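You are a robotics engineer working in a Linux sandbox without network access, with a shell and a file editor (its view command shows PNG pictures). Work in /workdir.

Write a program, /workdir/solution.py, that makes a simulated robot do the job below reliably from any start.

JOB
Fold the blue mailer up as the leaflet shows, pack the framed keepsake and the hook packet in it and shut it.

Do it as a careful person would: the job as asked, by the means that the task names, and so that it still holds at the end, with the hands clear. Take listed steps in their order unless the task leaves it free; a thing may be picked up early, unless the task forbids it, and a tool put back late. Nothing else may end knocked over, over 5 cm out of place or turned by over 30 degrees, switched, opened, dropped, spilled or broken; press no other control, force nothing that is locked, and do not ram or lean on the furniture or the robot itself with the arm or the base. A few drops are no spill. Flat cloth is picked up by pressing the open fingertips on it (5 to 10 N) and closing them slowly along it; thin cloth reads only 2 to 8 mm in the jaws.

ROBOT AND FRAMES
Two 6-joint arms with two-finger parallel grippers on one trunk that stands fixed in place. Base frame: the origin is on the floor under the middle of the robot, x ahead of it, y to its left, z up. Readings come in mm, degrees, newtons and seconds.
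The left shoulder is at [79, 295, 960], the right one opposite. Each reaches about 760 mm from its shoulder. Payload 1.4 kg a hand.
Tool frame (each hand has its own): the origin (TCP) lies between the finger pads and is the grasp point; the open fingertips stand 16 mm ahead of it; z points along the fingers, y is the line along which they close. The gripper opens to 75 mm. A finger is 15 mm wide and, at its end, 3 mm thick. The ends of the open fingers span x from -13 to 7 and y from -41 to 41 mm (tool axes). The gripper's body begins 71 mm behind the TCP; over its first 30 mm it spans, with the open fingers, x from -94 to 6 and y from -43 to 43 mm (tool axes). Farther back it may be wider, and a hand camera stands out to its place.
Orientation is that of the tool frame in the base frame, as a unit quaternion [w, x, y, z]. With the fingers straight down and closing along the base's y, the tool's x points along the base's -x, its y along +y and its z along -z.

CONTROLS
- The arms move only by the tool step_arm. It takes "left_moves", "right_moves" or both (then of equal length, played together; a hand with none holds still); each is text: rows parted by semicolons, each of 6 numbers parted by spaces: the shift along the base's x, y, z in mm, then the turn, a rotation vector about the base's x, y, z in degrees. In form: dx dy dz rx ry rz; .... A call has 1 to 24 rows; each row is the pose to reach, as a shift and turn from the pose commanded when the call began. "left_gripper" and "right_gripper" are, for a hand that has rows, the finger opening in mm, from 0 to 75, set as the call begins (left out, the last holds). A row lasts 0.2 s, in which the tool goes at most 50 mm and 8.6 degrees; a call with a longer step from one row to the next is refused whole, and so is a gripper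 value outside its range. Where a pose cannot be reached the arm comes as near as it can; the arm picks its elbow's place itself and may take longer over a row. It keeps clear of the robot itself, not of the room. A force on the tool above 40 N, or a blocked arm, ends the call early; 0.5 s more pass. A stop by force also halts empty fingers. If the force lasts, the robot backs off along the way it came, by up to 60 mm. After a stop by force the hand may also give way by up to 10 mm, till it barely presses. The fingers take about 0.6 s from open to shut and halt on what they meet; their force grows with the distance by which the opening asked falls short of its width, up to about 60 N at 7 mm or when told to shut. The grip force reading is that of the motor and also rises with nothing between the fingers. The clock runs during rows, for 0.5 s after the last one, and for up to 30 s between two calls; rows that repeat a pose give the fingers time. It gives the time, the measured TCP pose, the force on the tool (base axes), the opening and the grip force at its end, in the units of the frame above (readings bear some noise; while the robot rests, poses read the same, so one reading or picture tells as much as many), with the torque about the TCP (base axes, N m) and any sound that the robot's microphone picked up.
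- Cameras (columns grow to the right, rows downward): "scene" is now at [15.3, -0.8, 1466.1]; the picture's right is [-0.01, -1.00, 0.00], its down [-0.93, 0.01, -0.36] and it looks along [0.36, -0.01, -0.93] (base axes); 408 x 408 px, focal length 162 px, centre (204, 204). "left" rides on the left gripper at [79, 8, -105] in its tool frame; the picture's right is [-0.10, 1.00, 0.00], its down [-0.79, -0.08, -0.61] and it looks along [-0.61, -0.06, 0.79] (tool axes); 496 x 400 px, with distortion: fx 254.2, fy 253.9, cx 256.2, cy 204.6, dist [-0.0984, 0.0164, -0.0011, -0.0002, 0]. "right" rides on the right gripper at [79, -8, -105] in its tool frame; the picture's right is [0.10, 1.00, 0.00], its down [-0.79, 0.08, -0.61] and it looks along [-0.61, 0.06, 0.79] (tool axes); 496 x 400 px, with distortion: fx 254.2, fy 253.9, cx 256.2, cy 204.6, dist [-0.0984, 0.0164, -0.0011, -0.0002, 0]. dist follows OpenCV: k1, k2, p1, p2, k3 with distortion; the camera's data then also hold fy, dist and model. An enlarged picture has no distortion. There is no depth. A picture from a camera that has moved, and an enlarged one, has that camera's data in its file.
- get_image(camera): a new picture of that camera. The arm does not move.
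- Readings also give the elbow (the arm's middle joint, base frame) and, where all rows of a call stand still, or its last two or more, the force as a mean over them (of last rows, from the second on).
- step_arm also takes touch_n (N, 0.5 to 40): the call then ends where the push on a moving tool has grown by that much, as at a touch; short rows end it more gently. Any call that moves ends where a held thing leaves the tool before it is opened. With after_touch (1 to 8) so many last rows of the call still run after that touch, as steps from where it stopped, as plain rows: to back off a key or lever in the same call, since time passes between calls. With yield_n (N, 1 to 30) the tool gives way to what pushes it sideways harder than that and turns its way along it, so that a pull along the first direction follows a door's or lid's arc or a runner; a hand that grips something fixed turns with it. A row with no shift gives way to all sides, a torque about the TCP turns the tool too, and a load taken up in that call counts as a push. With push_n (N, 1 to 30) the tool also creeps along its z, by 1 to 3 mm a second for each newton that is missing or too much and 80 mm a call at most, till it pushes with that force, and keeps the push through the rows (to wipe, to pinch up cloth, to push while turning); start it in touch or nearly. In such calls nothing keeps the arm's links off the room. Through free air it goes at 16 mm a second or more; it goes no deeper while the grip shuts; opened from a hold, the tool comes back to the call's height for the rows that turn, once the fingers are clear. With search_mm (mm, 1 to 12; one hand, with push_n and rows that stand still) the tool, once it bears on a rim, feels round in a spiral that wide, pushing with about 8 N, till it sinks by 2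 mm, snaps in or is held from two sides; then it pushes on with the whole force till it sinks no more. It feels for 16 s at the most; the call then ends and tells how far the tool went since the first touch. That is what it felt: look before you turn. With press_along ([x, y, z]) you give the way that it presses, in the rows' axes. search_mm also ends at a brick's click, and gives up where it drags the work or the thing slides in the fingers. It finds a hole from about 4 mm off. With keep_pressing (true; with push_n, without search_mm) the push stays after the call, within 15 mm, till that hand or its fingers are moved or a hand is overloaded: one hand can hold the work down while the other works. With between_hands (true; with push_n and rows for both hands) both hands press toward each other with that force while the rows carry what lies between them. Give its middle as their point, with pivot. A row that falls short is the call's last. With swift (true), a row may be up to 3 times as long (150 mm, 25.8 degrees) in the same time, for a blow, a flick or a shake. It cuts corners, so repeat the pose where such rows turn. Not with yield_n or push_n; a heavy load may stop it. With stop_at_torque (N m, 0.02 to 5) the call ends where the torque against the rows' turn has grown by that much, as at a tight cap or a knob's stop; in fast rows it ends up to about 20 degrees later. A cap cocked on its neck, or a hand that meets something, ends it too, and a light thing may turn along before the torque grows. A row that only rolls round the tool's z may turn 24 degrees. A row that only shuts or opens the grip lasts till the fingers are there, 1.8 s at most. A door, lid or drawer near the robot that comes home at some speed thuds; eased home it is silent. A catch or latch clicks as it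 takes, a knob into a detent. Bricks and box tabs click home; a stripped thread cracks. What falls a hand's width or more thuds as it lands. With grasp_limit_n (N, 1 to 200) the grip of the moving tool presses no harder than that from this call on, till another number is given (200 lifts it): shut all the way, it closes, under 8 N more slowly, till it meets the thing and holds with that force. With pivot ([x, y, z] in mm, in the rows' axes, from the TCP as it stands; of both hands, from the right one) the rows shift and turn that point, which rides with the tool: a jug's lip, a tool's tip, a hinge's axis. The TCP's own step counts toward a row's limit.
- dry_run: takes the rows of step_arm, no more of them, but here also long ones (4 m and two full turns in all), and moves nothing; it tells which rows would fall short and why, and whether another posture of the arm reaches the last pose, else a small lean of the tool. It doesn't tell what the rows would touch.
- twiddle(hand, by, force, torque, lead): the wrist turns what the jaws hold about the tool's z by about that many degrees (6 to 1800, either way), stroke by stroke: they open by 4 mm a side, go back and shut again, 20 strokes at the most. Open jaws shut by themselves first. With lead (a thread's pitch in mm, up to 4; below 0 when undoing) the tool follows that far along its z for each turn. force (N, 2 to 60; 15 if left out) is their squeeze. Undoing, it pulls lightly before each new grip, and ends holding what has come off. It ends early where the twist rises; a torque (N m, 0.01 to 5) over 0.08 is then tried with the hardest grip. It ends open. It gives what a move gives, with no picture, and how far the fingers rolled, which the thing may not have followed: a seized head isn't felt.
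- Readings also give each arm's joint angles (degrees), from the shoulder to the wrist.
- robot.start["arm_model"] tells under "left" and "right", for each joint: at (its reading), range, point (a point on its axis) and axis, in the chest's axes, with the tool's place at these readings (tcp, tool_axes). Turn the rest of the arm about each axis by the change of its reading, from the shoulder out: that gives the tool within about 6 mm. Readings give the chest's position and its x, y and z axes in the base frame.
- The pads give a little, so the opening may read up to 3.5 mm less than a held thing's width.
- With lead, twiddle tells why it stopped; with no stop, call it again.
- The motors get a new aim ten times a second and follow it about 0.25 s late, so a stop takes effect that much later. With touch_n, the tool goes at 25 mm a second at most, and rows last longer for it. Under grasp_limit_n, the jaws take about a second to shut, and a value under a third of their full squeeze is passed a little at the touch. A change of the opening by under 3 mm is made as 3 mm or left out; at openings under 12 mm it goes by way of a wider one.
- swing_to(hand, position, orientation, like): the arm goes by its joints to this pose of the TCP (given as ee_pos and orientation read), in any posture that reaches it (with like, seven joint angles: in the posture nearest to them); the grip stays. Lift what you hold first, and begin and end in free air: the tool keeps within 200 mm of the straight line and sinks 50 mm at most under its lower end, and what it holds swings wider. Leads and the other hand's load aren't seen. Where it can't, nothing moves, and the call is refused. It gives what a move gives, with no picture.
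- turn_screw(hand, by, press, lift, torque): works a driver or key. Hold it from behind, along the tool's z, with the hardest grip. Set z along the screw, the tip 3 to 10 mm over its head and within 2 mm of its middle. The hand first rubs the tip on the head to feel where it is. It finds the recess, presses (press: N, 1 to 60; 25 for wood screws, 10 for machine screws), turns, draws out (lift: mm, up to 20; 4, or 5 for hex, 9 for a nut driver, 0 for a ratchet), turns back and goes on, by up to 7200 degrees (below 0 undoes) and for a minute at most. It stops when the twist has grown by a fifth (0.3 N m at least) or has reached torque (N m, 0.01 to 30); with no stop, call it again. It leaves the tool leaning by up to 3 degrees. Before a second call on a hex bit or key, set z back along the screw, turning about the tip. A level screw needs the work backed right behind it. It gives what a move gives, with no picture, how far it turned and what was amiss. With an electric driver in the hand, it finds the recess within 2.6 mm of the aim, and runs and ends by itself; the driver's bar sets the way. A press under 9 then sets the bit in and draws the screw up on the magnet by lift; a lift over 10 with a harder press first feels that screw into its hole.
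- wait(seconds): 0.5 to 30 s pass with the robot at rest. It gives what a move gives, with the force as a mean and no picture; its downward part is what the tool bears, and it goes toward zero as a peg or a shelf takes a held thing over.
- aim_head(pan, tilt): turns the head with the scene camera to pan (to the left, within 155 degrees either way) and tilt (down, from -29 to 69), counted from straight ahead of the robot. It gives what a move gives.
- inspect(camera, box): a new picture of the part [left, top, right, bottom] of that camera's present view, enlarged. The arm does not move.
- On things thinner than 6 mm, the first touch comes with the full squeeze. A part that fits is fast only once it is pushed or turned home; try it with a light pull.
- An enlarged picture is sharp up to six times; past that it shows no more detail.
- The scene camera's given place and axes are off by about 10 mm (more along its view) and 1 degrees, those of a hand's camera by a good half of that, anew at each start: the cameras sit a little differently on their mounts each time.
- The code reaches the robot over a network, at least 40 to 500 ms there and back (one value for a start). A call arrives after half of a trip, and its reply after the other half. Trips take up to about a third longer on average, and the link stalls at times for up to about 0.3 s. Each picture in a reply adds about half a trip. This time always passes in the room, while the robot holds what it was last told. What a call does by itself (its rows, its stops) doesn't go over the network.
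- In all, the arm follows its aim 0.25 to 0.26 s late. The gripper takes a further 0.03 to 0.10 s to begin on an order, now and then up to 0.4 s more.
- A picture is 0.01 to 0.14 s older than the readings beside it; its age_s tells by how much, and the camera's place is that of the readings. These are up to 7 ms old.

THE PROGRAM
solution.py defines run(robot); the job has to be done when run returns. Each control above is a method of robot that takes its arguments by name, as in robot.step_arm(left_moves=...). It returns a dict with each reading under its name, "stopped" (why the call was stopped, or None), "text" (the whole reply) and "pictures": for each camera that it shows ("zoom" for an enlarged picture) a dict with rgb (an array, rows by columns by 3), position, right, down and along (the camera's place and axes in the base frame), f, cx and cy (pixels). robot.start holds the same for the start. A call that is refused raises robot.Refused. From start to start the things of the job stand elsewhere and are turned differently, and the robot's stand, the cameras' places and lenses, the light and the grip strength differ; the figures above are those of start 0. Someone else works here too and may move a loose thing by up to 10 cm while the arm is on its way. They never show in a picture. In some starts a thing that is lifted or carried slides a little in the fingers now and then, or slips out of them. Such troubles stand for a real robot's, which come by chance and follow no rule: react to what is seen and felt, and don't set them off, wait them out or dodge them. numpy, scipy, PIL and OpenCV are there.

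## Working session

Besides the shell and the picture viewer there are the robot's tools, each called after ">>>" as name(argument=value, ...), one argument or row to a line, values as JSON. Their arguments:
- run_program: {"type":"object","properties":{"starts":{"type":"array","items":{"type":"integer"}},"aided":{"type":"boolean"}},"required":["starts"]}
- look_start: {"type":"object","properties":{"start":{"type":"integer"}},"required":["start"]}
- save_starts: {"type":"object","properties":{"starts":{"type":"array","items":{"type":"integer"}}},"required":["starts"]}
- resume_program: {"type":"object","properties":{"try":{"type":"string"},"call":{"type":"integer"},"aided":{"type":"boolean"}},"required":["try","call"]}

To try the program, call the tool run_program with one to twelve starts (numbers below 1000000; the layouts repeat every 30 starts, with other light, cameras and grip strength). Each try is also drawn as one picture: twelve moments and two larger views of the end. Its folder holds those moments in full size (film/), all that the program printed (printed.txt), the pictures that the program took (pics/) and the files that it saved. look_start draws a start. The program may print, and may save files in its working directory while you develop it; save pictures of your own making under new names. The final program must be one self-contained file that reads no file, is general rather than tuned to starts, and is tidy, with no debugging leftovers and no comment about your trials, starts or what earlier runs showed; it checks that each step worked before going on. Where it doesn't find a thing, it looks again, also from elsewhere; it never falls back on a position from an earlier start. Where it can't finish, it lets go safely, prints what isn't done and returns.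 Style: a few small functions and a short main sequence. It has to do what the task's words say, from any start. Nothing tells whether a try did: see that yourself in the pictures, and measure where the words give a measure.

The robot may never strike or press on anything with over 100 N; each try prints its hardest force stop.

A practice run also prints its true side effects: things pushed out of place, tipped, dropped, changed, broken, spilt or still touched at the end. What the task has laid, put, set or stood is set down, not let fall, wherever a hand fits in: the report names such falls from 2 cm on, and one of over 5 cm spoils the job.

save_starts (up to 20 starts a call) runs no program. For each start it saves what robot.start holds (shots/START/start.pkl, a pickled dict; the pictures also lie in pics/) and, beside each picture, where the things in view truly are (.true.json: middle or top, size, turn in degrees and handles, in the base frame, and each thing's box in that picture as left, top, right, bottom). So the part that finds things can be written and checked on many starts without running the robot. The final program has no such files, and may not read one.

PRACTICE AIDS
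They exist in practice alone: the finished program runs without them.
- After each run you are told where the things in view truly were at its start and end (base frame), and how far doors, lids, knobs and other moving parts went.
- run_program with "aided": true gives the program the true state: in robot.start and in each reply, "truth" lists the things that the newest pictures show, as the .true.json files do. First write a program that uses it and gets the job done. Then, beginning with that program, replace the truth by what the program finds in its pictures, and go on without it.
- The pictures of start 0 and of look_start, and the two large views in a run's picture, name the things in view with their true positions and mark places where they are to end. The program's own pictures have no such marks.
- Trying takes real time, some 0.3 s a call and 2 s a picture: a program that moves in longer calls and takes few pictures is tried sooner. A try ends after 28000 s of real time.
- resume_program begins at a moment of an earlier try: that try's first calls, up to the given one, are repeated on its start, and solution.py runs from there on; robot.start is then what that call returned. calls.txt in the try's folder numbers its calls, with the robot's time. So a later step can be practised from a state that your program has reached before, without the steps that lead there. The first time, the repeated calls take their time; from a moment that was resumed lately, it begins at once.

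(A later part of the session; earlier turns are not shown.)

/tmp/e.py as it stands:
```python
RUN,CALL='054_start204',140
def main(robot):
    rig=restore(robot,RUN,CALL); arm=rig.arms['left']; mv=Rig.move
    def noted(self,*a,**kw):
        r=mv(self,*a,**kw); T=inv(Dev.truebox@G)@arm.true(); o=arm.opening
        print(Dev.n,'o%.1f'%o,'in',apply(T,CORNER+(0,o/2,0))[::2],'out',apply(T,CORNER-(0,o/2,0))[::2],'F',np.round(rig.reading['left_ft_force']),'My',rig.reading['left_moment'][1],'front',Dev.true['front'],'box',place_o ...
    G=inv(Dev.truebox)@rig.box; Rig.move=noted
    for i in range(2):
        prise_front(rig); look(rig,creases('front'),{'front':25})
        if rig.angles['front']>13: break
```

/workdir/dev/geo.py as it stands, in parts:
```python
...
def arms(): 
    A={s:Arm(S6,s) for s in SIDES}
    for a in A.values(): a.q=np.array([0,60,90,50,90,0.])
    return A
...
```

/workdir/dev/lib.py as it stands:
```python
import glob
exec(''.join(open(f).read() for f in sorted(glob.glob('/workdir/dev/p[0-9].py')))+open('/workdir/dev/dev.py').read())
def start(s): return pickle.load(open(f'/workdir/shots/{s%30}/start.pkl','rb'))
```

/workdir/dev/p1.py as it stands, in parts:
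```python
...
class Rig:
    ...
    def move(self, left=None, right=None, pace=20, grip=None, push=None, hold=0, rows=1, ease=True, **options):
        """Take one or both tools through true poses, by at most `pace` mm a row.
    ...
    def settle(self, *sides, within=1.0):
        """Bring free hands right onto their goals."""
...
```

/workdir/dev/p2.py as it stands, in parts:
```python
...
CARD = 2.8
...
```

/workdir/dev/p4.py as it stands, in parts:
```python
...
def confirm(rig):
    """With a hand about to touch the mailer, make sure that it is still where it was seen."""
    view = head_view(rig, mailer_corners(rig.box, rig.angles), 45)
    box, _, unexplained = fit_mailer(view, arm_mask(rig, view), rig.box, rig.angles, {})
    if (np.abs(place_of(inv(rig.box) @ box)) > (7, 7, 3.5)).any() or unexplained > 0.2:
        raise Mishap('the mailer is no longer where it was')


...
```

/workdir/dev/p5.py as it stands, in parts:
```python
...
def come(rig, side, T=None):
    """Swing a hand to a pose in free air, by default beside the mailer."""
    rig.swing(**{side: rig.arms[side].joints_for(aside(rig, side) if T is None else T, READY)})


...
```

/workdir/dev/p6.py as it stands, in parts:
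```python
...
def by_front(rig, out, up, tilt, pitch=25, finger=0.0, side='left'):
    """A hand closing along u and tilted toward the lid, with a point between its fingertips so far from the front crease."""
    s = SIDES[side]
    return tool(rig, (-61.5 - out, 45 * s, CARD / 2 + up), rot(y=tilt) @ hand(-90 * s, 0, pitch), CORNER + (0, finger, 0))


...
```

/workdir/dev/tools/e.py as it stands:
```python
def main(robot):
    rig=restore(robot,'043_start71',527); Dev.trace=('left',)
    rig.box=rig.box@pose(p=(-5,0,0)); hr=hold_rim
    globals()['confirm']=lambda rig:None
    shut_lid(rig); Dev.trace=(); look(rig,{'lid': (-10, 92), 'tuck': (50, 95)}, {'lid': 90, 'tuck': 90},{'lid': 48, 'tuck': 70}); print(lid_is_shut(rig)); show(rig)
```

```bash
cd /workdir/dev; cat p2.py p4.py p5.py p9.py
```

```text
# ---------------------------------------------------------------- the mailer

CARD = 2.8


def mirrored(half):
    """Close an outline given for the left half of the blank."""
    return half + [(u, -v) for u, v in reversed(half)]


def blank_panels():
    """name -> (parent panel, point on the crease, crease axis, outline in the flat blank)."""
    notch = [(-121.5 + 10.5 * cosd(a), 10.5 * sind(a)) for a in (15, 45, 90)]
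    corner = [(276.5 + 20 * sind(a), 67 + 20 * cosd(a)) for a in (0, 30, 60, 90)]
    panels = {'floor': (None, (0, 0), (0, 0), mirrored([(-61.5, 103.2), (61.5, 103.2)])),
              'front': ('floor', (-61.5, 0), (0, 1), mirrored(notch + [(-121.5, 100), (-61.5, 100)])),
              'back': ('floor', (61.5, 0), (0, -1), mirrored([(61.5, 100), (122.5, 100)])),
              'lid': ('back', (122.5, 0), (0, -1), mirrored([(122.5, 92), (242.5, 92)])),
              'tuck': ('lid', (242.5, 0), (0, -1), mirrored([(242.5, 87)] + corner))}
    ear = [(64, 100), (64, 152), (68.5, 157), (103.5, 157), (118, 131), (119.5, 100)]
    wing = [(124.5, 92), (126, 101), (134, 114), (147, 126), (175, 143.5), (217, 143.5), (235.5, 92)]
    paired = {'front ear': ('front', 100, [(-u, v) for u, v in ear]),
              'back ear': ('back', 100, ear),
              'outer': ('floor', 103.2, [(-62, 103.2), (-62, 164.3), (62, 164.3), (62, 103.2)]),
              'rim': ('outer', 164.3, [(-58, 164.3), (-58, 171), (58, 171), (58, 164.3)]),
              'inner': ('rim', 171, [(-58, 171), (-55, 229.8), (55, 229.8), (58, 171)]),
              'wing': ('lid', 92, wing)}
    for side, s in SIDES.items():
        for name, (parent, at, outline) in paired.items():
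            parent = f'{side} {parent}' if parent in paired else parent
            panels[f'{side} {name}'] = (parent, (0, s * at), (s, 0), [(u, s * v) for u, v in outline])
    return panels


PANELS = blank_panels()
SLOTS = [[(t * u, s * v) for u, v in ((19, 94.5), (45, 94.5), (45, 99), (19, 99))] for s in (1, -1) for t in (1, -1)]


def panel_frames(box, angles):
    """name -> transform from flat-blank coordinates (z = 0 in the middle of the card) to the base frame."""
    frames = {}
    for name, (parent, at, axis, _) in PANELS.items():
        if parent is None:
            frames[name] = box @ pose(p=(0, 0, CARD / 2))
        else:
            frames[name] = frames[parent] @ about(np.array([*at, 0.0]), (*axis, 0), angles.get(name, 0))
    return frames


def mailer_corners(box, angles):
    return np.vstack([apply(frame, [(u, v, 0) for u, v in PANELS[name][3]]) for name, frame in panel_frames(box, angles).items()])


def blank_mask(per_mm, reach=340, yaw=0):
    """The flat blank drawn from above, rows along x and columns along y, the floor panel in the middle."""
    mask = np.zeros((int(2 * reach * per_mm),) * 2, np.uint8)
    for outline, value in [(panel[3], 1) for panel in PANELS.values()] + [(slot, 0) for slot in SLOTS]:
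        points = (np.array(outline) @ rot(z=yaw)[:2, :2].T + reach) * per_mm
        cv2.fillPoly(mask, [np.round(points[:, ::-1] * 16).astype(np.int32)], value, shift=4)
    return mask


def outline_field():
    """A function that gives the signed distance of points from the flat blank's outline."""
    mask = blank_mask(4)
    field = ((ndimage.distance_transform_edt(1 - mask) - ndimage.distance_transform_edt(mask)) / 4 + 0.12).astype(np.float32)
    return lambda p: ndimage.map_coordinates(field, (p[:, :2].T + 340) * 4, order=1, mode='nearest', output=float)


# ---------------------------------------------------------------- tracking the mailer

def cut_edges(name):
    """For each side of a panel's outline, whether it is a cut edge (brown) rather than a crease."""
    outline = np.array(PANELS[name][3], float)
    ends = np.stack([outline, np.roll(outline, -1, 0)])
    creases = [(at, axis) for other, (parent, at, axis, _) in PANELS.items() if parent and name in (other, parent)]
    return ~np.any([(np.abs((ends - at) @ (-axis[1], axis[0])) < 0.1).all(0) for at, axis in creases], axis=0)


CUTS = {name: cut_edges(name) for name in PANELS}
TRAVEL = {'front': (0, 115), 'back': (0, 115), 'ear': (-20, 115), 'outer': (0, 95), 'rim': (0, 100), 'inner': (0, 105),
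          'wing': (-15, 115), 'lid': (-20, 30), 'tuck': (-10, 100)}


def creases(*names):
    """name -> the range of angles in which that crease is sought."""
    return {name: TRAVEL[name.split()[-1]] for name in names}


def draw_mailer(view, box, angles):
    """What the view would show of the mailer: 1 on its blue faces, 0 on its cut edges and around it."""
    canvas, drawn = np.zeros(2 * np.array(view.rgb.shape[:2]), np.uint8), []
    for name, frame in panel_frames(box, angles).items():
        outline = np.array(PANELS[name][3], float)
        up = np.sign((view.pose[:3, 3] - frame[:3, 3]) @ frame[:3, 2]) * CARD / 2
        corners = apply(frame, [np.c_[outline, np.full(len(outline), z)] for z in (up, -up)])
        drawn.append((corners[..., 2].mean(), name, np.round((view.project(corners) * 2 + 0.5) * 8).astype(np.int32)))
    for _, name, (near, far) in sorted(drawn, key=lambda item: item[0]):
        sides = np.stack([near, np.roll(near, -1, 0), np.roll(far, -1, 0), far], axis=1)
        for side, cut in zip(sides, CUTS[name]):
            cv2.fillConvexPoly(canvas, side, 0 if cut else 255, shift=3)
        cv2.fillPoly(canvas, [near], 255, shift=3)
    return cv2.resize(canvas, view.rgb.shape[1::-1], interpolation=cv2.INTER_AREA).astype(np.float32) / 255


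def arm_mask(rig, view):
    """1 where an arm may be in the view."""
    def block(low, high):
        return np.array(np.meshgrid(*zip(low, high))).reshape(3, -1).T

    mask, ball = np.zeros(view.rgb.shape[:2], np.uint8), np.vstack([np.eye(3), -np.eye(3), block((-0.6,) * 3, (0.6,) * 3)])
    for arm in rig.arms.values():
        T, (_, joints, axes), wide = arm.true(), arm.chain(arm.q), arm.opening / 2
        parts = [np.vstack([joints[a] + 66 * ball, joints[b] + 66 * ball]) for a, b in ((1, 2), (2, 3), (3, 5))]
        parts.append(np.vstack([joints[4] + 50 * ball, joints[4] + SIDES[arm.side] * 45 * axes[4] + 50 * ball]))
        parts += [apply(T, np.vstack(blocks)) for blocks in (
            [block((-14, -wide - 7, 19), (11, wide + 7, 19)), block((-98, -wide - 32, -60), (12, wide + 32, -60))],
            [block((-102, -max(52, wide + 32), -60), (16, max(52, wide + 32), -125)), (-44, 0, -200) + 45 * ball],
            [(87, 0, -115) + 36 * ball, (-20, 0, -150) + 20 * ball])]
        for part in parts:
            cv2.fillConvexPoly(mask, cv2.convexHull(np.round(view.project(part)).astype(np.int32)), 1)
    return mask


def blueness(view):
    """From 0 on the table to 1 on the mailer, whatever the light's colour."""
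    smooth = cv2.GaussianBlur(view.rgb.astype(np.float32), (0, 0), 0.6)
    ratio = (smooth[..., 2] - smooth[..., 0]) / (smooth[..., 2] + smooth[..., 0] + 10)
    light = smooth[..., 1] > np.percentile(smooth[..., 1], 70)
    table, card = np.median(ratio[light]), np.percentile(ratio, 95)
    return np.clip((ratio - table) / max(card - table, 0.3) * 2 - 0.25, 0, 1)


def fit_mailer(view, hidden, box, angles, free):
    """Fit the mailer's place and the angles of the free creases to a view.

    Returns its pose, the angles, and the share of its picture that is left unexplained.
    """
    seen = blueness(view)
    patches = cv2.morphologyEx((seen > 0.5).astype(np.uint8), cv2.MORPH_CLOSE, np.ones((7, 7)))
    holes = cv2.dilate((ndimage.binary_fill_holes(patches | hidden) > (patches | hidden)).astype(np.uint8), np.ones((3, 3)))
    known = (1 - (hidden | holes)).astype(np.float32)
    limits = np.array([(-150, 150), (-150, 150), (-90, 90), *free.values()], float).T
    steps = np.r_[1, 1, 0.5, np.full(len(free), 1.5)]
    guess = x = np.clip([0, 0, 0] + [angles.get(name, 0) for name in free], *limits)

    def state(x):
        return box @ pose(rot(z=x[2]), (*x[:2], 0)), {**angles, **dict(zip(free, x[3:]))}

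    def error(x, blur):
        every = max(2, int(blur))
        return cv2.GaussianBlur((draw_mailer(view, *state(x)) - seen) * known, (0, 0), blur)[::every, ::every].ravel()

    def refine(x, blur, count):
        for _ in range(4):
            now = error(x, blur)
            J = np.array([error(x + d, blur) - error(x - d, blur) for d in np.diag(steps)[:count]]) / 2
            weighted, stay = J / (1 + (now / 0.6) ** 2), np.where(np.arange(count) < 3, 1e-4, 0.02 / blur ** 2)
            change = np.linalg.solve(weighted @ J.T + np.diag(stay), -weighted @ now - stay * ((x - guess) / steps)[:count])
            x = np.clip(x + np.r_[np.clip(change, -12, 12), np.zeros(len(x) - count)] * steps, *limits)
            if np.abs(change).max() < 0.2:
                break
        return x

    def scan(x):
        for i in range(3, len(x)):
            tries = [np.r_[x[:i], angle, x[i + 1:]] for angle in np.r_[x[i], np.arange(*limits[:, i], 3)]]
            x = min(tries, key=lambda y: (error(y, 1.5) ** 2).sum() + 0.01 * abs(y[i] - guess[i]))
        return x

    x = refine(refine(x, 10, 3), 4, 3)
    for blur in (3, 1.2):
        x = refine(scan(x), blur, len(x))
    drawn = draw_mailer(view, *state(x))
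    near = cv2.dilate(drawn, np.ones((41, 41))) * known
    wrong = cv2.morphologyEx((np.abs(drawn - seen) * near > 0.6).astype(np.uint8), cv2.MORPH_OPEN, np.ones((5, 5)))
    return *state(x), wrong.sum() / max((drawn * known).sum(), 1)


def search_mailer(view, hidden, box, angles):
    """The pose round about the known one at which the mailer would cover most of the blue in a view."""
    score = (2 * blueness(view) - 1) * (1 - hidden)
    poses = [box @ pose(rot(z=yaw), (u, v, 0)) for u in range(-140, 141, 35) for v in range(-140, 141, 35) for yaw in range(-45, 46, 15)]
    return max(poses, key=lambda T: (draw_mailer(view, T, angles) * score).sum())


def look(rig, free, *outcomes, hands_away=True):
    """Find the mailer's place and the angles of its free creases anew; outcomes are likely new angles."""
    if hands_away:
        park(rig)
    guesses = [{**rig.angles, **outcome} for outcome in (*outcomes, {}) if set(outcome) <= set(free)]
    corners, fits = np.vstack([mailer_corners(rig.box, angles) for angles in guesses]), []
    for wide in (False, True):
        view = head_view(rig, corners, 170 if wide else 45)
        hidden = arm_mask(rig, view)
        for angles in guesses:
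            box = search_mailer(view, hidden, rig.box, angles) if wide else rig.box
            fits.append(fit_mailer(view, hidden, box, angles, free))
            if fits[-1][2] < 0.004:
                break
        box, angles, unexplained = min(fits, key=lambda fit: fit[2])
        if unexplained < 0.025:
            break
    if unexplained > 0.15:
        raise GiveUp('keeping sight of the mailer')
    rig.box, rig.angles = box, angles
    if wide:
        rig.box, rig.angles, _ = fit_mailer(view := head_view(rig, mailer_corners(box, angles), 45), arm_mask(rig, view), box, angles, free)


def confirm(rig):
    """With a hand about to touch the mailer, make sure that it is still where it was seen."""
    view = head_view(rig, mailer_corners(rig.box, rig.angles), 45)
    box, _, unexplained = fit_mailer(view, arm_mask(rig, view), rig.box, rig.angles, {})
    if (np.abs(place_of(inv(rig.box) @ box)) > (7, 7, 3.5)).any() or unexplained > 0.2:
        raise Mishap('the mailer is no longer where it was')


# ---------------------------------------------------------------- the table

MAP_CORNER, MAP_SIZE, MAP_STEP = np.array([120, -620]), (800, 1240), 4


def tints(view):
    """Redness, blueness and brightness of each pixel, as logarithms, relative to the bare table."""
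    logs = np.log(cv2.GaussianBlur(view.rgb.astype(np.float32), (0, 0), 0.8) + 4)
    spots = np.round(view.project(np.mgrid[250:700:8, -420:400:8, TABLE:TABLE + 1].reshape(3, -1).T)).astype(int)
    samples = logs[tuple(spots[((spots >= 0) & (spots < logs.shape[1::-1])).all(1)].T[::-1])]
    paleness = samples.min(1)
    logs -= np.median(samples[paleness >= np.percentile(paleness, 75)], axis=0)
    return logs[..., 0] - logs[..., 1], logs[..., 2] - logs[..., 1], logs[..., 1]


def survey(rig):
    """Find the table's front edge, and map how far each place on it is from anything but the mailer."""
    view = head_view(rig, [(200, y, TABLE) for y in (-480, 480)], 20)
    red, blue, bright = tints(view)
    bare = (np.abs(red) < 0.09) & (np.abs(blue) < 0.13) & (bright > -0.6)
    mailer = cv2.dilate(draw_mailer(view, rig.box, rig.angles), np.ones((11, 11))) > 0.5
    bare, covered = (view.from_above(mask.astype(np.uint8), MAP_CORNER, MAP_SIZE, 1 / MAP_STEP, TABLE)
                     for mask in (bare, mailer | (arm_mask(rig, view) > 0)))
    firsts = np.argmax(cv2.erode(bare & ~covered, np.ones((12, 1)), anchor=(0, 0)), axis=0)
    columns = [c for c in range(75, 260) if not covered[max(firsts[c] - 4, 0):firsts[c], c].any()]
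    slope, first = stats.theilslopes(firsts[columns], np.subtract(columns, 185), method='joint')[:2]
    free = bare | covered | (np.arange(len(bare))[:, None] < first + 5 + slope * (np.arange(bare.shape[1]) - 185))
    rig.edge = int(MAP_CORNER[0] + MAP_STEP * first)
    rig.room = MAP_STEP * ndimage.distance_transform_edt(cv2.morphologyEx(free, cv2.MORPH_CLOSE, np.ones((3, 3))))


def room_at(rig, points):
    return ndimage.map_coordinates(rig.room, ((np.asarray(points)[:, :2] - MAP_CORNER) / MAP_STEP).T, order=1, mode='nearest').min()


def best_place(rig, ideal):
    """The pose near the ideal x and y where the mailer stands safely on the table, with room to work round it."""
    corners = mailer_corners(np.eye(4), rig.angles)
    low = corners[corners[:, 2] < 30]
    border = np.vstack([(1 - t) * low + t * low[:, None] for t in (0, 0.25, 0.5)]).reshape(-1, 3)
    border = np.unique(np.round(border / 12) * 12, axis=0)
    hand_room = np.array([(u, low[:, 1].min() - 35, 0) for u in (-40, 0, 40)])

    def cost(place):
        on_way = min(room_at(rig, apply(flat_pose(*(place_of(rig.box) * (1 - t) + t * np.r_[place, 0])), border)) for t in (0.4, 0.7))
        there = room_at(rig, apply(flat_pose(*place, 0), np.vstack([border, hand_room])))
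        return (((place - ideal) / (20, 50)) ** 2).sum() + (max(0, 25 - there) / 4) ** 2 + (max(0, 6 - on_way) / 2) ** 2

    places = [np.array([x, y]) for x in range(max(340, rig.edge + 84), max(430, rig.edge + 100), 8) for y in range(20, 260, 12)]
    return flat_pose(*min(places, key=cost), 0)


# ---------------------------------------------------------------- basic moves

CORNER = np.array([5.0, 0.0, 16.0])   # the fingertips' foremost corner when the hand leans toward its camera
READY = np.array([0, 60, 90, 50, 90, 0.0])
OTHER = {'left': 'right', 'right': 'left'}


def hand(yaw=0.0, roll=0.0, pitch=0.0):
    """Fingers down, then leaned back by pitch and to the right by roll, then turned by yaw."""
    return rot(z=yaw) @ rot(x=roll) @ rot(y=-pitch) @ DOWN


def tool(rig, place, R, point=TIP):
    """The tool pose with one of its points at a place in the mailer's frame."""
    return rig.box @ pose(R, np.asarray(place, float) - R @ point)


def raised(T, height):
    return pose(p=(0, 0, height)) @ T


def on_panel(rig, name, point, **angles):
    """A point of the flat blank, where it now is in the mailer's frame."""
    return apply(panel_frames(np.eye(4), {**rig.angles, **angles})[name], point)


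def aside(rig, side):
    """A tool pose well clear of the mailer, beside it."""
    s = SIDES[side]
    return tool(rig, (-10, 240 * s, 170), hand(0, -s * 25, 15))


def come(rig, side, T=None):
    """Swing a hand to a pose in free air, by default beside the mailer."""
    rig.swing(**{side: rig.arms[side].joints_for(aside(rig, side) if T is None else T, READY)})


def hold_down(rig, side, place, R, force, opening):
    """Press the fingertips on the mailer's floor and leave them there."""
    on = tool(rig, (*place, CARD), R, CORNER)
    come(rig, side)
    rig.move(grip={side: opening}, pace=40, grasp_limit_n=200, **{side: [raised(on, 120), raised(on, 12)]})
    rig.settle(side, within=2)
    confirm(rig)
    rig.move(push={side: (0, 0, -4)}, pace=6, **{side: on})
    rig.move(push={side: (0, 0, -force)}, rows=4, **{side: on})


def hold_floor(rig, side):
    hold_down(rig, side, (-14, 42 * SIDES[side]), hand(-22 * SIDES[side], -6 * SIDES[side], 26), 25, 0)


def relax(rig, side):
    """Take the pressure off a hand, where it is."""
    arm = rig.arms[side]
    rig.move(rows=4, **{side: arm.goal if gap(arm.true(), arm.goal)[0] < 10 else arm.true()})


def stand_back(rig, side):
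    relax(rig, side)
    rig.move(pace=30, **{side: [raised(rig.arms[side].goal, height) for height in (10, 120)]})
    rig.move(pace=40, **{side: aside(rig, side)})


def pinch(rig, side):
    """Shut the fingers on a single layer of card."""
    rig.move(grip={side: 0}, push={side: rig.arms[side].push}, grasp_limit_n=200, hold=4)
    if not 0.8 < rig.arms[side].opening < 5:
        raise Mishap(f'the {side} hand did not get hold of the card')


def withdraw(rig):
    """Put back what is held, take off all pressure, let go of any card and draw both hands back the way they came."""
    if rig.taken_at is not None:
        goal, back, rig.taken_at = rig.arms['right'].goal, rig.taken_at, None
        rig.move(right=[raised(goal, TABLE + 105 - goal[2, 3]), raised(back, 80), back])
        rig.move(grip={'right': 75}, grasp_limit_n=200, hold=3)
    for side, arm in rig.arms.items():
        if arm.push.any():
            relax(rig, side)
    for side, arm in rig.arms.items():
        if np.linalg.norm(apply(inv(rig.box), arm.goal[:3, 3])[:2]) < 400 or arm.goal[2, 3] < TABLE + 100:
            rig.move(grip={side: min(arm.opening + 20, 75)}, grasp_limit_n=200, hold=2)
            back = arm.goal @ pose(p=(0, 0, -45))
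            rig.move(**{side: [back, raised(back, max(0, TABLE + 130 - back[2, 3]))]})


def slide(rig, target):
    """Drag the flat blank to a pose with a fingertip of each hand on its side panels."""
    def at(box, side):
        s = SIDES[side]
        return pose(R := hand(-48 * s, 0, 28), apply(box, (0, 134 * s, CARD)) - R @ CORNER)

    beyond = between(rig.box, target, 1.12)
    rig.swing(**{side: arm.joints_for(raised(at(rig.box, side), 110), READY) for side, arm in rig.arms.items()})
    rig.move(grip=dict.fromkeys(SIDES, 0), grasp_limit_n=200, **{side: raised(at(rig.box, side), 14) for side in SIDES})
    confirm(rig)
    rig.move(push=dict.fromkeys(SIDES, (0, 0, -4)), pace=6, **{side: at(rig.box, side) for side in SIDES})
    rig.move(push=dict.fromkeys(SIDES, (0, 0, -9)), rows=3, **{side: at(rig.box, side) for side in SIDES})
    ways = {side: (at(beyond, side) - at(rig.box, side))[:3, 3] for side in SIDES}
    pull = {side: 4.5 * way / max(np.linalg.norm(way), 10) + (0, 0, -9) for side, way in ways.items()}
    for shares in ([0.1], [0.4, 0.7, 1]):
        rig.move(push=pull, pace=12, **{side: [at(between(rig.box, beyond, t), side) for t in shares] for side in SIDES})
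    rig.move(rows=3, **{side: at(beyond, side) for side in SIDES})
    rig.move(pace=30, **{side: [raised(at(beyond, side), height) for height in (10, 120)] for side in SIDES})


# ---------------------------------------------------------------- the job

BLANK_PLACE, WORK_PLACE, BOX_PLACE = (385, 90), (395, 90), (400, 60)


def both(*names):
    return [f'{side} {name}' for side in SIDES for name in names]


def position(rig, ideal):
    """Bring the mailer to where both arms can work on it."""
    target, standing = best_place(rig, ideal), rig.angles['front'] > 60
    for _ in range(4):
        off = np.abs(place_of(rig.box) - place_of(target))
        if (off < ((12, 22, 4) if standing else (16, 28, 9))).all() and rig.box[0, 3] > rig.edge + 78:
            return
        try:
            (carry if standing else slide)(rig, target)
            rig.box = target
        except Mishap as mishap:
            print('Trying again:', mishap)
            withdraw(rig)
        look(rig, {})


def achieve(rig, what, step, done, free, *outcomes, place=WORK_PLACE, tries=4):
    """Repeat a step, looking at the mailer after each go, until it is done."""
    for _ in range(tries):
        if done():
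            return
        if place:
            position(rig, place)
        try:
            step(rig)
        except Mishap as mishap:
            print('Trying again:', mishap)
            withdraw(rig)
        look(rig, free() if callable(free) else free, *outcomes)
    if not done():
        raise GiveUp(what)


def folded(rig, least, *names):
    return lambda: min(rig.angles[name] for name in names) >= least


def get_ready(rig):
    """Calibrate on the blank and slide it into place; if that is far off, calibrate there again."""
    for _ in range(2):
        calibrate(rig)
        survey(rig)
        found = rig.box
        position(rig, BLANK_PLACE)
        if gap(found, rig.box)[0] < 60:
            return


def fold_walls(rig):
    def front(rig):
        (prise_front if rig.angles['front'] < 13 else raise_front)(rig)

    ears = both('front ear', 'back ear')
    achieve(rig, 'raising the front wall', front, folded(rig, 80, 'front'), creases('front'), {'front': 25}, {'front': 84},
            place=BLANK_PLACE, tries=7)
    achieve(rig, 'raising the back wall', raise_back, folded(rig, 80, 'back'), creases('back', 'front', 'lid', *ears), {'back': 84},
            place=BLANK_PLACE)
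    for side in ('right', 'left'):
        pair = [name for name in ears if side in name]
        achieve(rig, f'folding the {side} ears in', lambda rig: fold_ears(rig, side), folded(rig, EAR_IN, *pair),
                creases('back', 'front', *pair), dict.fromkeys(pair, 86))


def fold_sides(rig):
    achieve(rig, 'raising the side walls', bend_sides, folded(rig, 15, *both('outer')), creases('back', 'front', *both('outer')),
            dict.fromkeys(both('outer'), 22))
    for side in ('right', 'left'):
        chain, clicks = [f'{side} {name}' for name in ('outer', 'rim', 'inner')], rig.clicks + 2
        achieve(rig, f'locking the {side} wall', lambda rig: lock_side(rig, side, clicks), lambda: rig.clicks >= clicks,
                lambda: creases('lid') if rig.clicks >= clicks else creases('back', 'front', *chain), dict(zip(chain, (88, 60, 80))), tries=3)


def pack(rig):
    packed = {}

    def pack_next(rig):
        found = {name: locate(rig, name) for name in GOODS}
        packed.update({name: T for name, T in found.items() if is_packed(rig, T)})
        for name, T in found.items():
            if T is not None and not is_packed(rig, T):
                packed.pop(name, None)
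                return put_in(rig, name, T, free_slot(rig, name, packed))

    achieve(rig, 'packing the goods', pack_next, lambda: len(packed) == len(GOODS), creases('lid'), tries=9)


def close(rig):
    survey(rig)
    for side in ('right', 'left'):
        wing = f'{side} wing'
        achieve(rig, f'folding the {wing} in', lambda rig: fold_wing(rig, side), folded(rig, 87, wing), creases('lid', 'tuck', wing),
                {wing: 93}, place=BOX_PLACE)
    achieve(rig, 'creasing the tuck flap', crease_tuck, folded(rig, 45, 'tuck'), creases('lid', 'tuck'), {'tuck': 62}, place=BOX_PLACE)
    achieve(rig, 'shutting the lid', shut_lid, lambda: lid_is_shut(rig), {'lid': (-10, 92), 'tuck': (50, 95)}, {'lid': 90, 'tuck': 90},
            {'lid': 48, 'tuck': 70}, place=None)


def run(robot):
    rig = Rig(robot)
    try:
        get_ready(rig)
        fold_walls(rig)
        fold_sides(rig)
        pack(rig)
        close(rig)
    except (GiveUp, robot.Refused) as reason:
        print('The job is not done; it failed at:', reason)
        withdraw(rig)
```

```bash
cd /workdir/dev; sed -n 1,50p bak/v4/p6.py; cat dev.py e40.py e44.py; cat tools/pr.py; cat lg.sh sum.sh c.sh
```

```text
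# ---------------------------------------------------------------- front and back walls

def by_front(rig, out, up, tilt, pitch=25, finger=0.0, side='left'):
    """A hand closing along u and tilted toward the lid, with a point between its fingertips so far from the front crease."""
    s = SIDES[side]
    return tool(rig, (-61.5 - out, 45 * s, CARD / 2 + up), rot(y=tilt) @ hand(-90 * s, 0, pitch), CORNER + (0, finger, 0))


def prise_front(rig):
    """Lever the flat front wall up by its edge with one finger, while the other presses on the floor."""
    def at(tilt, opening, height=0.0):
        return by_front(rig, -8, CARD / 2 + height, tilt, finger=opening / 2)

    def pressing(force, opening=0.0):
        return {'left': np.r_[0, 0, -force, rig.box[:3, 1] * force * opening / 2]}

    arm = rig.arms['left']
    come(rig, 'left')
    rig.move(left=[at(-2.5, 74, 110), at(-2.5, 74, 8)], grip={'left': 74}, pace=40, grasp_limit_n=200)
    rig.settle('left')
    confirm(rig)
    rig.move(left=at(-2.5, 74, -1), push=pressing(4), pace=4)
    rig.move(left=at(-2.5, 74), push=pressing(25), rows=4)
    rig.move(left=at(-2.5, 68), grip={'left': 0}, push=pressing(25), grasp_limit_n=18, hold=5); show(rig, 'squeezed', 'left')
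    for tilt in (10, 30, 48):
        if arm.opening < 45:
            break
        rig.move(left=at(tilt, arm.opening), push=pressing(25, arm.opening), hold=12 * (tilt == 48))
    show(rig, 'prised', 'left')
    for opening in np.linspace(max(arm.opening, 0), 74, 4):
        rig.move(left=at(tilt, opening), grip={'left': opening}, push=pressing(6, opening), grasp_limit_n=200, rows=2)
    rig.move(left=at(tilt, 74, 12))
    rig.move(left=[by_front(rig, 62, 50, 0, finger=-35), by_front(rig, 62, 120, 0, finger=-35)])


def raise_front(rig):
    """Push the front wall up by its edge with one finger, and on over so far that it stays standing."""
    def behind(angle, out, up=-22.0):
        return by_front(rig, 60 * cosd(angle) + out, max(60 * sind(angle) + up, 3), 0, 42, -35)

    def resisting(angle, reach):
        return rig.box[:3, :3] @ (sind(angle), 0, cosd(angle)) * (1.4 * angle + 36) / reach

    def on_face(angle, opening=40):
        T = by_front(rig, 44 * cosd(angle) + 2 * sind(angle), 44 * sind(angle) - 2 * cosd(angle), 0, 42, -opening / 2)
        return T, opening, resisting(angle, 44)

    rest = rig.angles['front']

# ======== development aids
import pickle, sys, time, os
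np.set_printoptions(precision=1, suppress=True, linewidth=170)
class Tee:
    def __init__(s): s.f = open('out.txt', 'w')
    def write(s, x): s.f.write(x); s.f.flush()
    def flush(s): pass
NAMES = {'front wall': 'front', 'back wall': 'back', 'lid': 'lid', 'tuck flap': 'tuck'}
for _s in SIDES:
    NAMES.update({f'{_s} {a}': f'{_s} {b}' for a, b in (('front ear', 'front ear'), ('back ear', 'back ear'), ('outer wall', 'outer'), ('wall top', 'rim'), ('inner wall', 'inner'), ('lid wing', 'wing'))})
SHORT = {n: {'front': 'F', 'back': 'B', 'lid': 'L', 'tuck': 'T'}.get(n) or ''.join(w[0] for w in n.split()) for n in NAMES.values()}
class Dev:
    shown = {}; trace = (); states = {}; head = None
    n = 0; true = {}; truebox = None; things = {}; log = []; fresh = set(); views = []
_call = Rig.call
def dcall(self, name, **kw):
    r = _call(self, name, **kw); Dev.n += 1; Dev.rig = self
    if r.get('sound') or r.get('sounds'): print('   SOUND', Dev.n, r.get('sound') or r.get('sounds'))
    if r.get('stopped'): print('   STOP', Dev.n, r['stopped'])
    elif name == 'step_arm':
        extra = [l for l in r['text'].split('\n') if l and not l.startswith(('t:', 'left_', 'right_', 'chest', 'head pan', 'left joints allow', 'right joints allow', 'stops so far'))]
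        if extra: print('   NOTE', Dev.n, ' | '.join(extra)[:250])
    if r.get('truth'):
        Dev.fresh = set(); A = []; Q = []
        for t in r['truth']:
            n = t['name'].replace('blue mailer ', ''); Dev.things[n] = t
            if n in NAMES:
                Dev.true[NAMES[n]] = t['now']; Dev.fresh.add(NAMES[n])
        m = Dev.things.get('blue mailer')
        if m: Dev.truebox = flat_pose(*m['centre'][:2], m['yaw'] + 90)
    Dev.log.append((Dev.n, name, kw, {k: v for k, v in r.items() if k != 'pictures'}, {s: (a.q.copy(), a.command.copy(), a.goal.copy()) for s, a in self.arms.items()}))
    Dev.states[Dev.n] = pickle.dumps(({k: v for k, v in self.__dict__.items() if k not in ('robot', 'arms', 'reading', 'whole', 'room')}, {s: a.__dict__ for s, a in self.arms.items()}, Dev.n, Dev.true, Dev.things))
    Dev.head = (self.whole.__dict__ if self.whole else None, self.room)
    if name == 'wait' and kw['seconds'] > 3: show(self, 'held', *near_hands(self))
    return r
Rig.call = dcall
def show(rig, tag='', *sides):
    m = Dev.things.get('blue mailer')
    s = '#%d %s | ' % (Dev.n, tag)
    if m:
        d = place_of(inv(rig.box) @ Dev.truebox @ getattr(rig, 'gauge', np.eye(4)))
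        if np.abs(d).max() > 1.5: s += 'd(%d %d %d) ' % tuple(np.round(d))
        if m['tilt'] or m['centre'][2] > 742: s += 'tilt %d z %d ' % (m['tilt'], m['centre'][2] - 741)
        s += ' '.join('%s=%d%s' % (SHORT[n], round(a), '' if n in Dev.fresh else '?') for n in PANELS for a in [Dev.true.get(n, 0)] if abs(a - Dev.shown.get(n, 0)) >= 1.5 or (tag == '' and abs(a) >= 1.5))
        Dev.shown.update({n: a for n, a in Dev.true.items() if abs(a - Dev.shown.get(n, 0)) >= 1.5})
    for h in sides:
        a = rig.arms[h]; Bi = inv(rig.box)
        s += ' | %s %s e%s F%s o%.0f' % (h[0], apply(Bi @ a.true(), TIP), apply(Bi @ a.true(), TIP) - apply(Bi @ a.goal, TIP), np.round(Bi[:3, :3] @ rig.reading[h + '_ft_force']).astype(int), a.opening)
        if np.abs(a.push[:3]).max() > .5: s += ' p%s' % np.round(Bi[:3, :3] @ a.push[:3]).astype(int)
    print(s)
def snap(rig, name, cam='scene', at=(30, 0, 30), radius=190):
    v = head_view(rig, apply(rig.box, at), radius) if cam == 'scene' else hand_view(rig, cam)
    cv2.imwrite(name + '.png', v.rgb[:, :, ::-1])
    pickle.dump((v.__dict__, rig.box, dict(Dev.true), Dev.truebox, {s: (a.true(), a.opening, a.q) for s, a in rig.arms.items()}), open(name + '.pkl', 'wb'))
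    return v
def restore(robot, path, call=None):
    if call is None: st, arms, Dev.n, Dev.true, Dev.things = pickle.load(open('/workdir/runs/' + path, 'rb'))
    else:
        Dev.states, head = pickle.load(open('/workdir/runs/' + path + '/states.pkl', 'rb')); Dev.states = {k: v for k, v in Dev.states.items() if k <= call}
        st, arms, Dev.n, Dev.true, Dev.things = pickle.loads(Dev.states[call]); w = View.__new__(View); w.__dict__.update(head[0]); st.update(whole=w, room=head[1])
    rig = Dev.rig = Rig.__new__(Rig); rig.clicks = 0; rig.taken_at = None; rig.__dict__.update(st); rig.robot = robot; rig.reading = robot.start; rig.arms = {}
    for s, d in arms.items():
        a = Arm.__new__(Arm); a.__dict__.update(d); rig.arms[s] = a; a.__dict__.setdefault('surplus', np.zeros(6))
    m = Dev.things.get('blue mailer')
    if m: Dev.truebox = flat_pose(*m['centre'][:2], m['yaw'] + 90)
    return rig
job = run
def run(robot):
    sys.stdout = Tee(); t = time.time()
    try: main(robot)
    except Exception:
        import traceback; traceback.print_exc(file=sys.stdout)
    finally:
        pickle.dump(Dev.log, open('log.pkl', 'wb')); pickle.dump((Dev.states, Dev.head), open('states.pkl', 'wb')); print('real %.0f s' % (time.time() - t))
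_move = Rig.move
def dmove(self, *a, **kw):
    r = _move(self, *a, **kw)
    if Dev.trace: show(self, '.', *Dev.trace)
    return r
Rig.move = dmove
def sync(rig):
    if not hasattr(rig, 'gauge'): rig.gauge = inv(Dev.truebox) @ rig.box
    rig.box = Dev.truebox @ rig.gauge
    rig.angles.update({n: a for n, a in Dev.true.items()})

def seen(rig, view, box, angles, free, bad):
    """log a vision result against the truth"""
    t = Dev.truebox
    line = '#%d %s bad %.3f' % (Dev.n, 'confirm' if free is None else 'look', bad)
    d = place_of(inv(rig.box) @ box)
    if free is not None: line += ' at %s' % np.round(place_of(box)).astype(int)
    line += ' moved %s' % d
    if t is not None:
        if not hasattr(rig, 'gauge'): rig.gauge = inv(t) @ rig.box
        line += ' err %s' % place_of(inv(t @ rig.gauge) @ box)
        if free is not None: line += ' | ' + ' '.join('%s=%d(%+d%s)' % (SHORT[n], round(angles[n]), round(angles[n] - Dev.true.get(n, 0)), '' if n in Dev.fresh else '?') for n in PANELS if n in free or abs(angles[n] - Dev.true.get(n, 0)) > 6)
    elif free: line += ' | ' + ' '.join('%s=%d' % (SHORT[n], round(angles[n])) for n in free)
    if free is not None or bad > 0.02 or (np.abs(d) > (3, 3, 1.5)).any(): print(line)
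    name = 'v%03d' % Dev.n
    pickle.dump((view.__dict__, rig.box, dict(rig.angles), box, angles, free, dict(Dev.true), t, {s: a.__dict__ for s, a in rig.arms.items()}), open(name + '.pkl', 'wb'))
    im = view.rgb.copy(); im[cv2.Canny((draw_mailer(view, box, angles) * 255).astype(np.uint8), 100, 200) > 0] = (255, 0, 0)
    cv2.imwrite(name + '.png', im[:, :, ::-1])

def spotted(rig, view, name, found):
    t = Dev.things.get(name); line = '#%d %s %s' % (Dev.n, 'hand' if view.dist.any() else 'head', name.split()[1])
    im = view.rgb.copy()
    if found is None: line += ' NOT FOUND'
    else:
        line += ' %s z%d' % (place_of(found), found[2, 3]); a, b, c = GOODS[name]
        cv2.polylines(im, [np.round(view.project(apply(found, [(a/2, b/2, c), (-a/2, b/2, c), (-a/2, -b/2, c), (a/2, -b/2, c)]))).astype(np.int32)], True, (255, 0, 0))
    if t: line += ' true %s %d tilt %s' % (t['centre'], (t['yaw'] + 90 * ('keep' in name)) % 180, t['tilt'])
    print(line); cv2.imwrite('g%03d.png' % Dev.n, im[:, :, ::-1])
    pickle.dump((view.__dict__, Dev.things, {s: a.__dict__ for s, a in rig.arms.items()}, rig.box), open('g%03d.pkl' % Dev.n, 'wb'))

def near_hands(rig):
    return [s for s, a in rig.arms.items() if rig.box is not None and np.linalg.norm(apply(inv(rig.box) @ a.true(), TIP)) < 260]
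def hook(name, after=None, before=None):
    f = globals()[name]
    def g(*a, **kw):
        if before: before(*a, **kw)
        r = f(*a, **kw)
        if after: after(r, *a, **kw)
        return r
    globals()[name] = g
def _fitted(r, view, hidden, box, angles, free):
    caller = sys._getframe(2).f_code.co_name
    seen(Dev.rig, view, r[0], r[1], None if caller == 'confirm' else free, r[2])
hook('fit_mailer', _fitted)
hook('find_good', lambda r, view, name, *a: spotted(Dev.rig, view, name, r))
hook('fit_calibration', lambda r, rig, *a: (print('calibration share %.2f' % r, Dev.n, place_of(rig.box), *[x.offset for x in rig.arms.values()]), rig.__dict__.pop('gauge', 0)))
hook('survey', lambda r, rig: cv2.imwrite('room%d.png' % Dev.n, np.clip(rig.room * 2 + 60 * (rig.room > 0), 0, 255).astype(np.uint8)[::-1, ::-1]))
hook('pinch', lambda r, rig, side: show(rig, 'pinch %.1f' % rig.arms[side].opening, side))
hook('pick', lambda r, rig, *a: show(rig, 'gripped', 'right'))
hook('roll_side', lambda r, rig, *a: show(rig, 'clicks %d' % rig.clicks))
for _n in ('slide', 'carry'):
    hook(_n, before=lambda rig, target: print('position', place_of(rig.box), '->', place_of(target), 'edge', rig.edge))
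_achieve = achieve
def achieve(rig, what, step, *a, **kw):
    def logged(rig):
        print('==', what, Dev.n); step(rig)
    return _achieve(rig, what, logged, *a, **kw)
def main(robot): job(robot)
def main(robot):
    rig=restore(robot,RUN,CALL); arm=rig.arms['left']; mv=Rig.move
    def noted(self,*a,**kw):
        r=mv(self,*a,**kw); T=inv(Dev.truebox@G)@arm.true(); o=arm.opening
        print(Dev.n,'o%.1f'%o,'in',apply(T,CORNER+(0,o/2,0))[::2],'out',apply(T,CORNER-(0,o/2,0))[::2],'F',np.round(rig.reading['left_ft_force']),'My',rig.reading['left_moment'][1],'front',Dev.true['front'],'box',place_of(Dev.truebox)); return r
    G=inv(Dev.truebox)@rig.box; Rig.move=noted
    for i in range(2):
        prise_front(rig); look(rig,creases('front'),{'front':25})
        if rig.angles['front']>13: break
exec(open('/workdir/dev/lib.py').read())
# per prise attempt: opening/front angle after squeeze, tilts and opening steps
for d in sorted(sum([glob.glob('/workdir/runs/'+g) for g in sys.argv[1:]],[])):
    log=pickle.load(open(d+'/log.pkl','rb')); states,_=pickle.load(open(d+'/states.pkl','rb'))
    for i,(n,name,kw,r,arms) in enumerate(log):
        if kw.get('grasp_limit_n')==18 or kw.get('left_gripper')==67:
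            out=[]
            for j in range(i,min(i+9,len(log))):
                n2,nm,kw2,r2,_=log[j]
                st,ad,_,true,things=pickle.loads(states[n2])
                if j==i:
                    a=Arm.__new__(Arm); a.__dict__.update(ad['left']); Bi=inv(st['box'])
                    e=apply(Bi@a.true(),TIP)-apply(Bi@a.goal,TIP); tl=turn_of((Bi@a.true())[:3,:3]@(Bi@a.goal)[:3,:3].T)
                    head='y%3d e%s r%s'%(st['box'][1,3],np.round(e).astype(int),np.round(tl).astype(int))
                if kw2.get('grasp_limit_n')==200: break
                if nm=='step_arm': out.append('%d/%d'%(r2['left_opening'],true['front'])+('!' if r2['stopped'] else ''))
            true=pickle.loads(states[min(n+12,log[-1][0])])[3]
            print(d.split('start')[1],n,head,' '.join(out),'->',round(true['front']))
#!/bin/bash
# lg.sh RUN [from-pattern] [max lines]: compact log
awk -v p="${2:-.}" '$0~p{f=1} f' ../runs/$1/out.txt | grep -v "confirm bad 0.0" | sed -E 's/ (lr|li|rr|ri)=(60|80)\([-+0-9?]*\)//g; s/; the commanded pose is now the measured one//; s/\(the readings are from after the stop\)//; s/ +/ /g; s/\[ /[/g; s/ \]/]/g; s/score //; s/ tilt 0//' | awk '!(/^position|no longer where/ && seen[substr($0,1,14)]++ > 3)' | cut -c1-${4:-190} | head -${3:-60}
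#!/bin/bash
# sum.sh NNN: one line per start of a run
for d in ../runs/$1_start*; do f=$d/out.txt; echo "-- ${d##*start}: $(grep '^==' $f | sed -E 's/== //; s/ [0-9]+$//; s/(raising|folding|locking|packing|creasing|shutting) the //' | uniq -c | awk '($1>1 && !($2=="front" && $1==2) && !($2=="goods" && $1==3)){printf "%s; ", $0}' | tr -s ' ') $(grep -E 'not done|Trace|Error|Trying' $f | sed 's/Trying again: the //' | tr '\n' ';') $(tail -2 $f | head -1 | grep -oE ' (L|T|lw|rw)=[0-9]+' | tr -d '\n')"; done
#!/bin/bash
# c.sh RUN a b side [creases]: compact per-call trace
python3 /workdir/dev/tools/calls.py "$@" | sed -E "s/ +/ /g; s/step_arm //; s/\{[^}]*\} //; s/\[ /[/g; s/\.\]/]/g; s/\. / /g; s/rot \[[^]]*\] //; s/F \[[^]]*\] //; s/\.[0-9]//g; s/-0/0/g; s/ \]/]/g; s/([ep]) \[/\1[/g" | tr '\n' ';'; echo
```

```bash
cd /workdir/dev; python3 tools/pr.py '053*' '054*' | sed -E 's/ +/ /g; s/\[ /[/g'
```

```text
154 84 y 80 e[-3 3 1] r[1 0 -1] 65/0! 65/1 65/1 65/1 -> 1
154 106 y 79 e[-7 6 -5] r[2 2 0] 65/1 61/15 56/35 56/54 -> 27
156 84 y 97 e[-7 8 -6] r[2 1 -1] 61/0 60/13 23/0 -> 0
156 103 y 97 e[-7 8 -7] r[2 1 0] 60/0 60/13 23/2 -> 4
156 123 y 97 e[-7 8 -7] r[2 1 -1] 62/3 62/17 56/37 56/56 -> 29
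159 151 y102 e[-6 7 -5] r[2 1 -1] 62/0 60/14 27/2 -> 3
159 169 y102 e[-6 7 -6] r[2 1 -1] 62/3 59/17 56/37 56/53 -> 27
160 84 y 95 e[-3 1 0] r[1 0 0] 67/0! 69/0 68/0 67/0 -> 0
160 107 y 96 e[-7 6 -3] r[1 1 0] 64/0 63/14 56/6! 56/7 -> 7
160 128 y 95 e[-6 5 -3] r[1 1 0] 63/7 62/21 56/41 56/56 -> 30
161 152 y 83 e[-3 7 -4] r[2 1 0] 64/0 64/15 57/35 56/50 -> 25
166 150 y127 e[-6 6 -4] r[2 1 -1] 66/0 65/15 44/8 -> 9
166 170 y127 e[-8 7 -4] r[2 2 -1] 62/9 58/23 56/44 56/62 -> 33
169 84 y172 e[-5 3 -3] r[1 1 0] 66/0 61/15 57/34 56/51 -> 26
174 84 y179 e[-9 4 -5] r[1 2 -1] 59/0 58/14 57/33 57/51 -> 26
175 150 y197 e[-7 5 -3] r[1 2 -1] 65/0 64/14 57/33 56/52 -> 25
177 87 y131 e[-8 7 -7] r[2 2 -1] 59/0 58/13 24/1 -> 2
177 105 y130 e[-8 7 -6] r[2 2 -1] 60/2 59/16 57/36 56/53 -> 27
178 146 y142 e[-8 7 -6] r[2 1 -1] 60/0 60/13 32/3 -> 4
178 166 y142 e[-7 7 -6] r[2 1 -1] 60/4 59/18 56/38 56/56 -> 29
179 85 y 85 e[-2 9 -3] r[3 -1 0] 66/0 65/15 57/35 56/54 -> 27
180 150 y147 e[-5 6 -2] r[2 1 0] 65/0 64/14 56/34 56/52 -> 26
181 94 y111 e[-7 7 -4] r[2 1 -1] 64/0 63/14 56/10! 56/10 -> 10
181 117 y112 e[-8 8 -6] r[3 2 0] 64/10 62/24 56/44 56/63 -> 34
182 149 y 94 e[-3 7 -3] r[2 0 -1] 64/0 64/14 57/34 57/49 -> 24
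183 94 y148 e[-6 6 -3] r[2 1 -1] 63/0 60/14 26/2 -> 3
183 116 y148 e[-5 6 -3] r[2 1 0] 64/3 61/17 56/37 56/54 -> 28
185 146 y170 e[-6 5 -4] r[2 1 -1] 61/0 59/14 26/3 -> 4
185 164 y171 e[-7 5 -4] r[2 2 -1] 60/4 59/18 56/38 56/56 -> 29
188 84 y217 e[-5 3 -4] r[1 1 0] 69/0 63/15 56/35 56/48 -> 24
192 148 y201 e[-6 4 -5] r[1 2 0] 64/0 60/14 20/1 -> 3
192 182 y191 e[-9 2 -4] r[1 2 -1] 61/3 58/17 56/38 54/50! -> 24
195 150 y158 e[-5 4 -1] r[1 1 0] 64/0 63/15 58/35 57/47 -> 24
196 147 y139 e[-7 5 -3] r[2 1 0] 67/0 64/15 56/35 56/53 -> 27
201 153 y110 e[-6 7 -5] r[2 1 -1] 61/0 61/13 57/32 56/49 -> 25
203 84 y 94 e[-6 5 -5] r[2 1 -2] 67/0 67/15 57/35 56/50 -> 25
204 150 y187 e[-8 4 -4] r[1 3 0] 56/0 31/0 -> 0
204 168 y187 e[-5 3 -3] r[1 2 0] 60/0 27/0 -> 0
204 187 y187 e[-7 5 -4] r[1 3 0] 59/0 37/0 -> 0
204 206 y187 e[-8 1 -4] r[1 3 -1] 56/0 31/0 -> 0
204 224 y188 e[-5 3 -4] r[1 2 0] 60/0 58/14 0/0 -> 0
204 244 y186 e[-6 3 -3] r[1 2 0] 59/0 48/0 0/0 -> 0
204 274 y178 e[-6 5 -4] r[1 2 -1] 61/0 58/13 21/0 -> 0
```

```bash
cd /workdir/dev; ./sub.py <<'EOF'
@@ p6.py
<<<<
def prise_front(rig):
....
    for opening in np.linspace(max(arm.opening, 0), 74, 4):
====
def prise_front(rig):
    """Lever the flat front wall up by its edge with one finger, while the other presses on the floor."""
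    def at(tilt, opening, height=0.0):
        return by_front(rig, -10, CARD / 2 + height, tilt, finger=opening / 2)

    def pressing(force, opening=0.0):
        return {'left': np.r_[0, 0, -force, rig.box[:3, 1] * force * opening / 2]}

    arm = rig.arms['left']
    come(rig, 'left')
    rig.move(left=[at(-2.5, 75, 110), at(-2.5, 75, 8)], grip={'left': 75}, pace=40, grasp_limit_n=200)
    rig.settle('left')
    confirm(rig)
    rig.move(left=at(-2.5, 75, -1), push=pressing(4), pace=4)
    rig.move(left=at(-2.5, 75), push=pressing(23, 20), rows=4)
    rig.move(left=at(-2.5, 69), grip={'left': 0}, push=pressing(23, 20), grasp_limit_n=12, hold=4)
    for tilt in (10, 30, 48):
        if arm.opening < 45:
            break
        rig.move(left=at(tilt, arm.opening), push=pressing(23, arm.opening), hold=12 * (tilt == 48))
    for opening in np.linspace(max(arm.opening, 0), 74, 4):
>>>>
@@ p1.py
<<<<
FRICTION = np.array([0.36, 0.2, 0.78, 0.7, 0.72, 0.65])
====
FRICTION = np.array([0.22, 0.2, 0.78, 0.7, 0.72, 0.65])
>>>>
EOF
cat tools/fric.py; (echo "RUN,CALL='054_start204',140"; cat e44.py) > /tmp/e.py; ./mk.sh /tmp/e.py
```

```text
exec(open('/workdir/dev/lib.py').read())
np.set_printoptions(precision=2)
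allr=[]
for d in sorted(sum([glob.glob('/workdir/runs/'+g) for g in sys.argv[1:]],[])):
    log=pickle.load(open(d+'/log.pkl','rb')); states,_=pickle.load(open(d+'/states.pkl','rb'))
    line=d.split('start')[1]
    for side in SIDES:
        H=[];M=[]
        for n,name,kw,r,arms in log[:150]:
            if name=='get_image' and kw['camera']==side:
                st,ad,*_=pickle.loads(states[n]); a=Arm.__new__(Arm); a.__dict__.update(ad[side])
                H.append(a.heading); M.append(a.nominal_joints(a.command,a.q)-a.q-a.lead(a.q))
        H=np.array(H);M=np.array(M); x=np.median(H*M,axis=0); allr.append(np.r_[x,np.median(np.abs(H*M-x),axis=0)])
        line+=' | '+' '.join('%+.2f'%c for c in x)
    print(line)
allr=np.array(allr); print('mean',allr[:,:6].mean(0),'sd',allr[:,:6].std(0),'within mad',allr[:,6:].mean(0))
```

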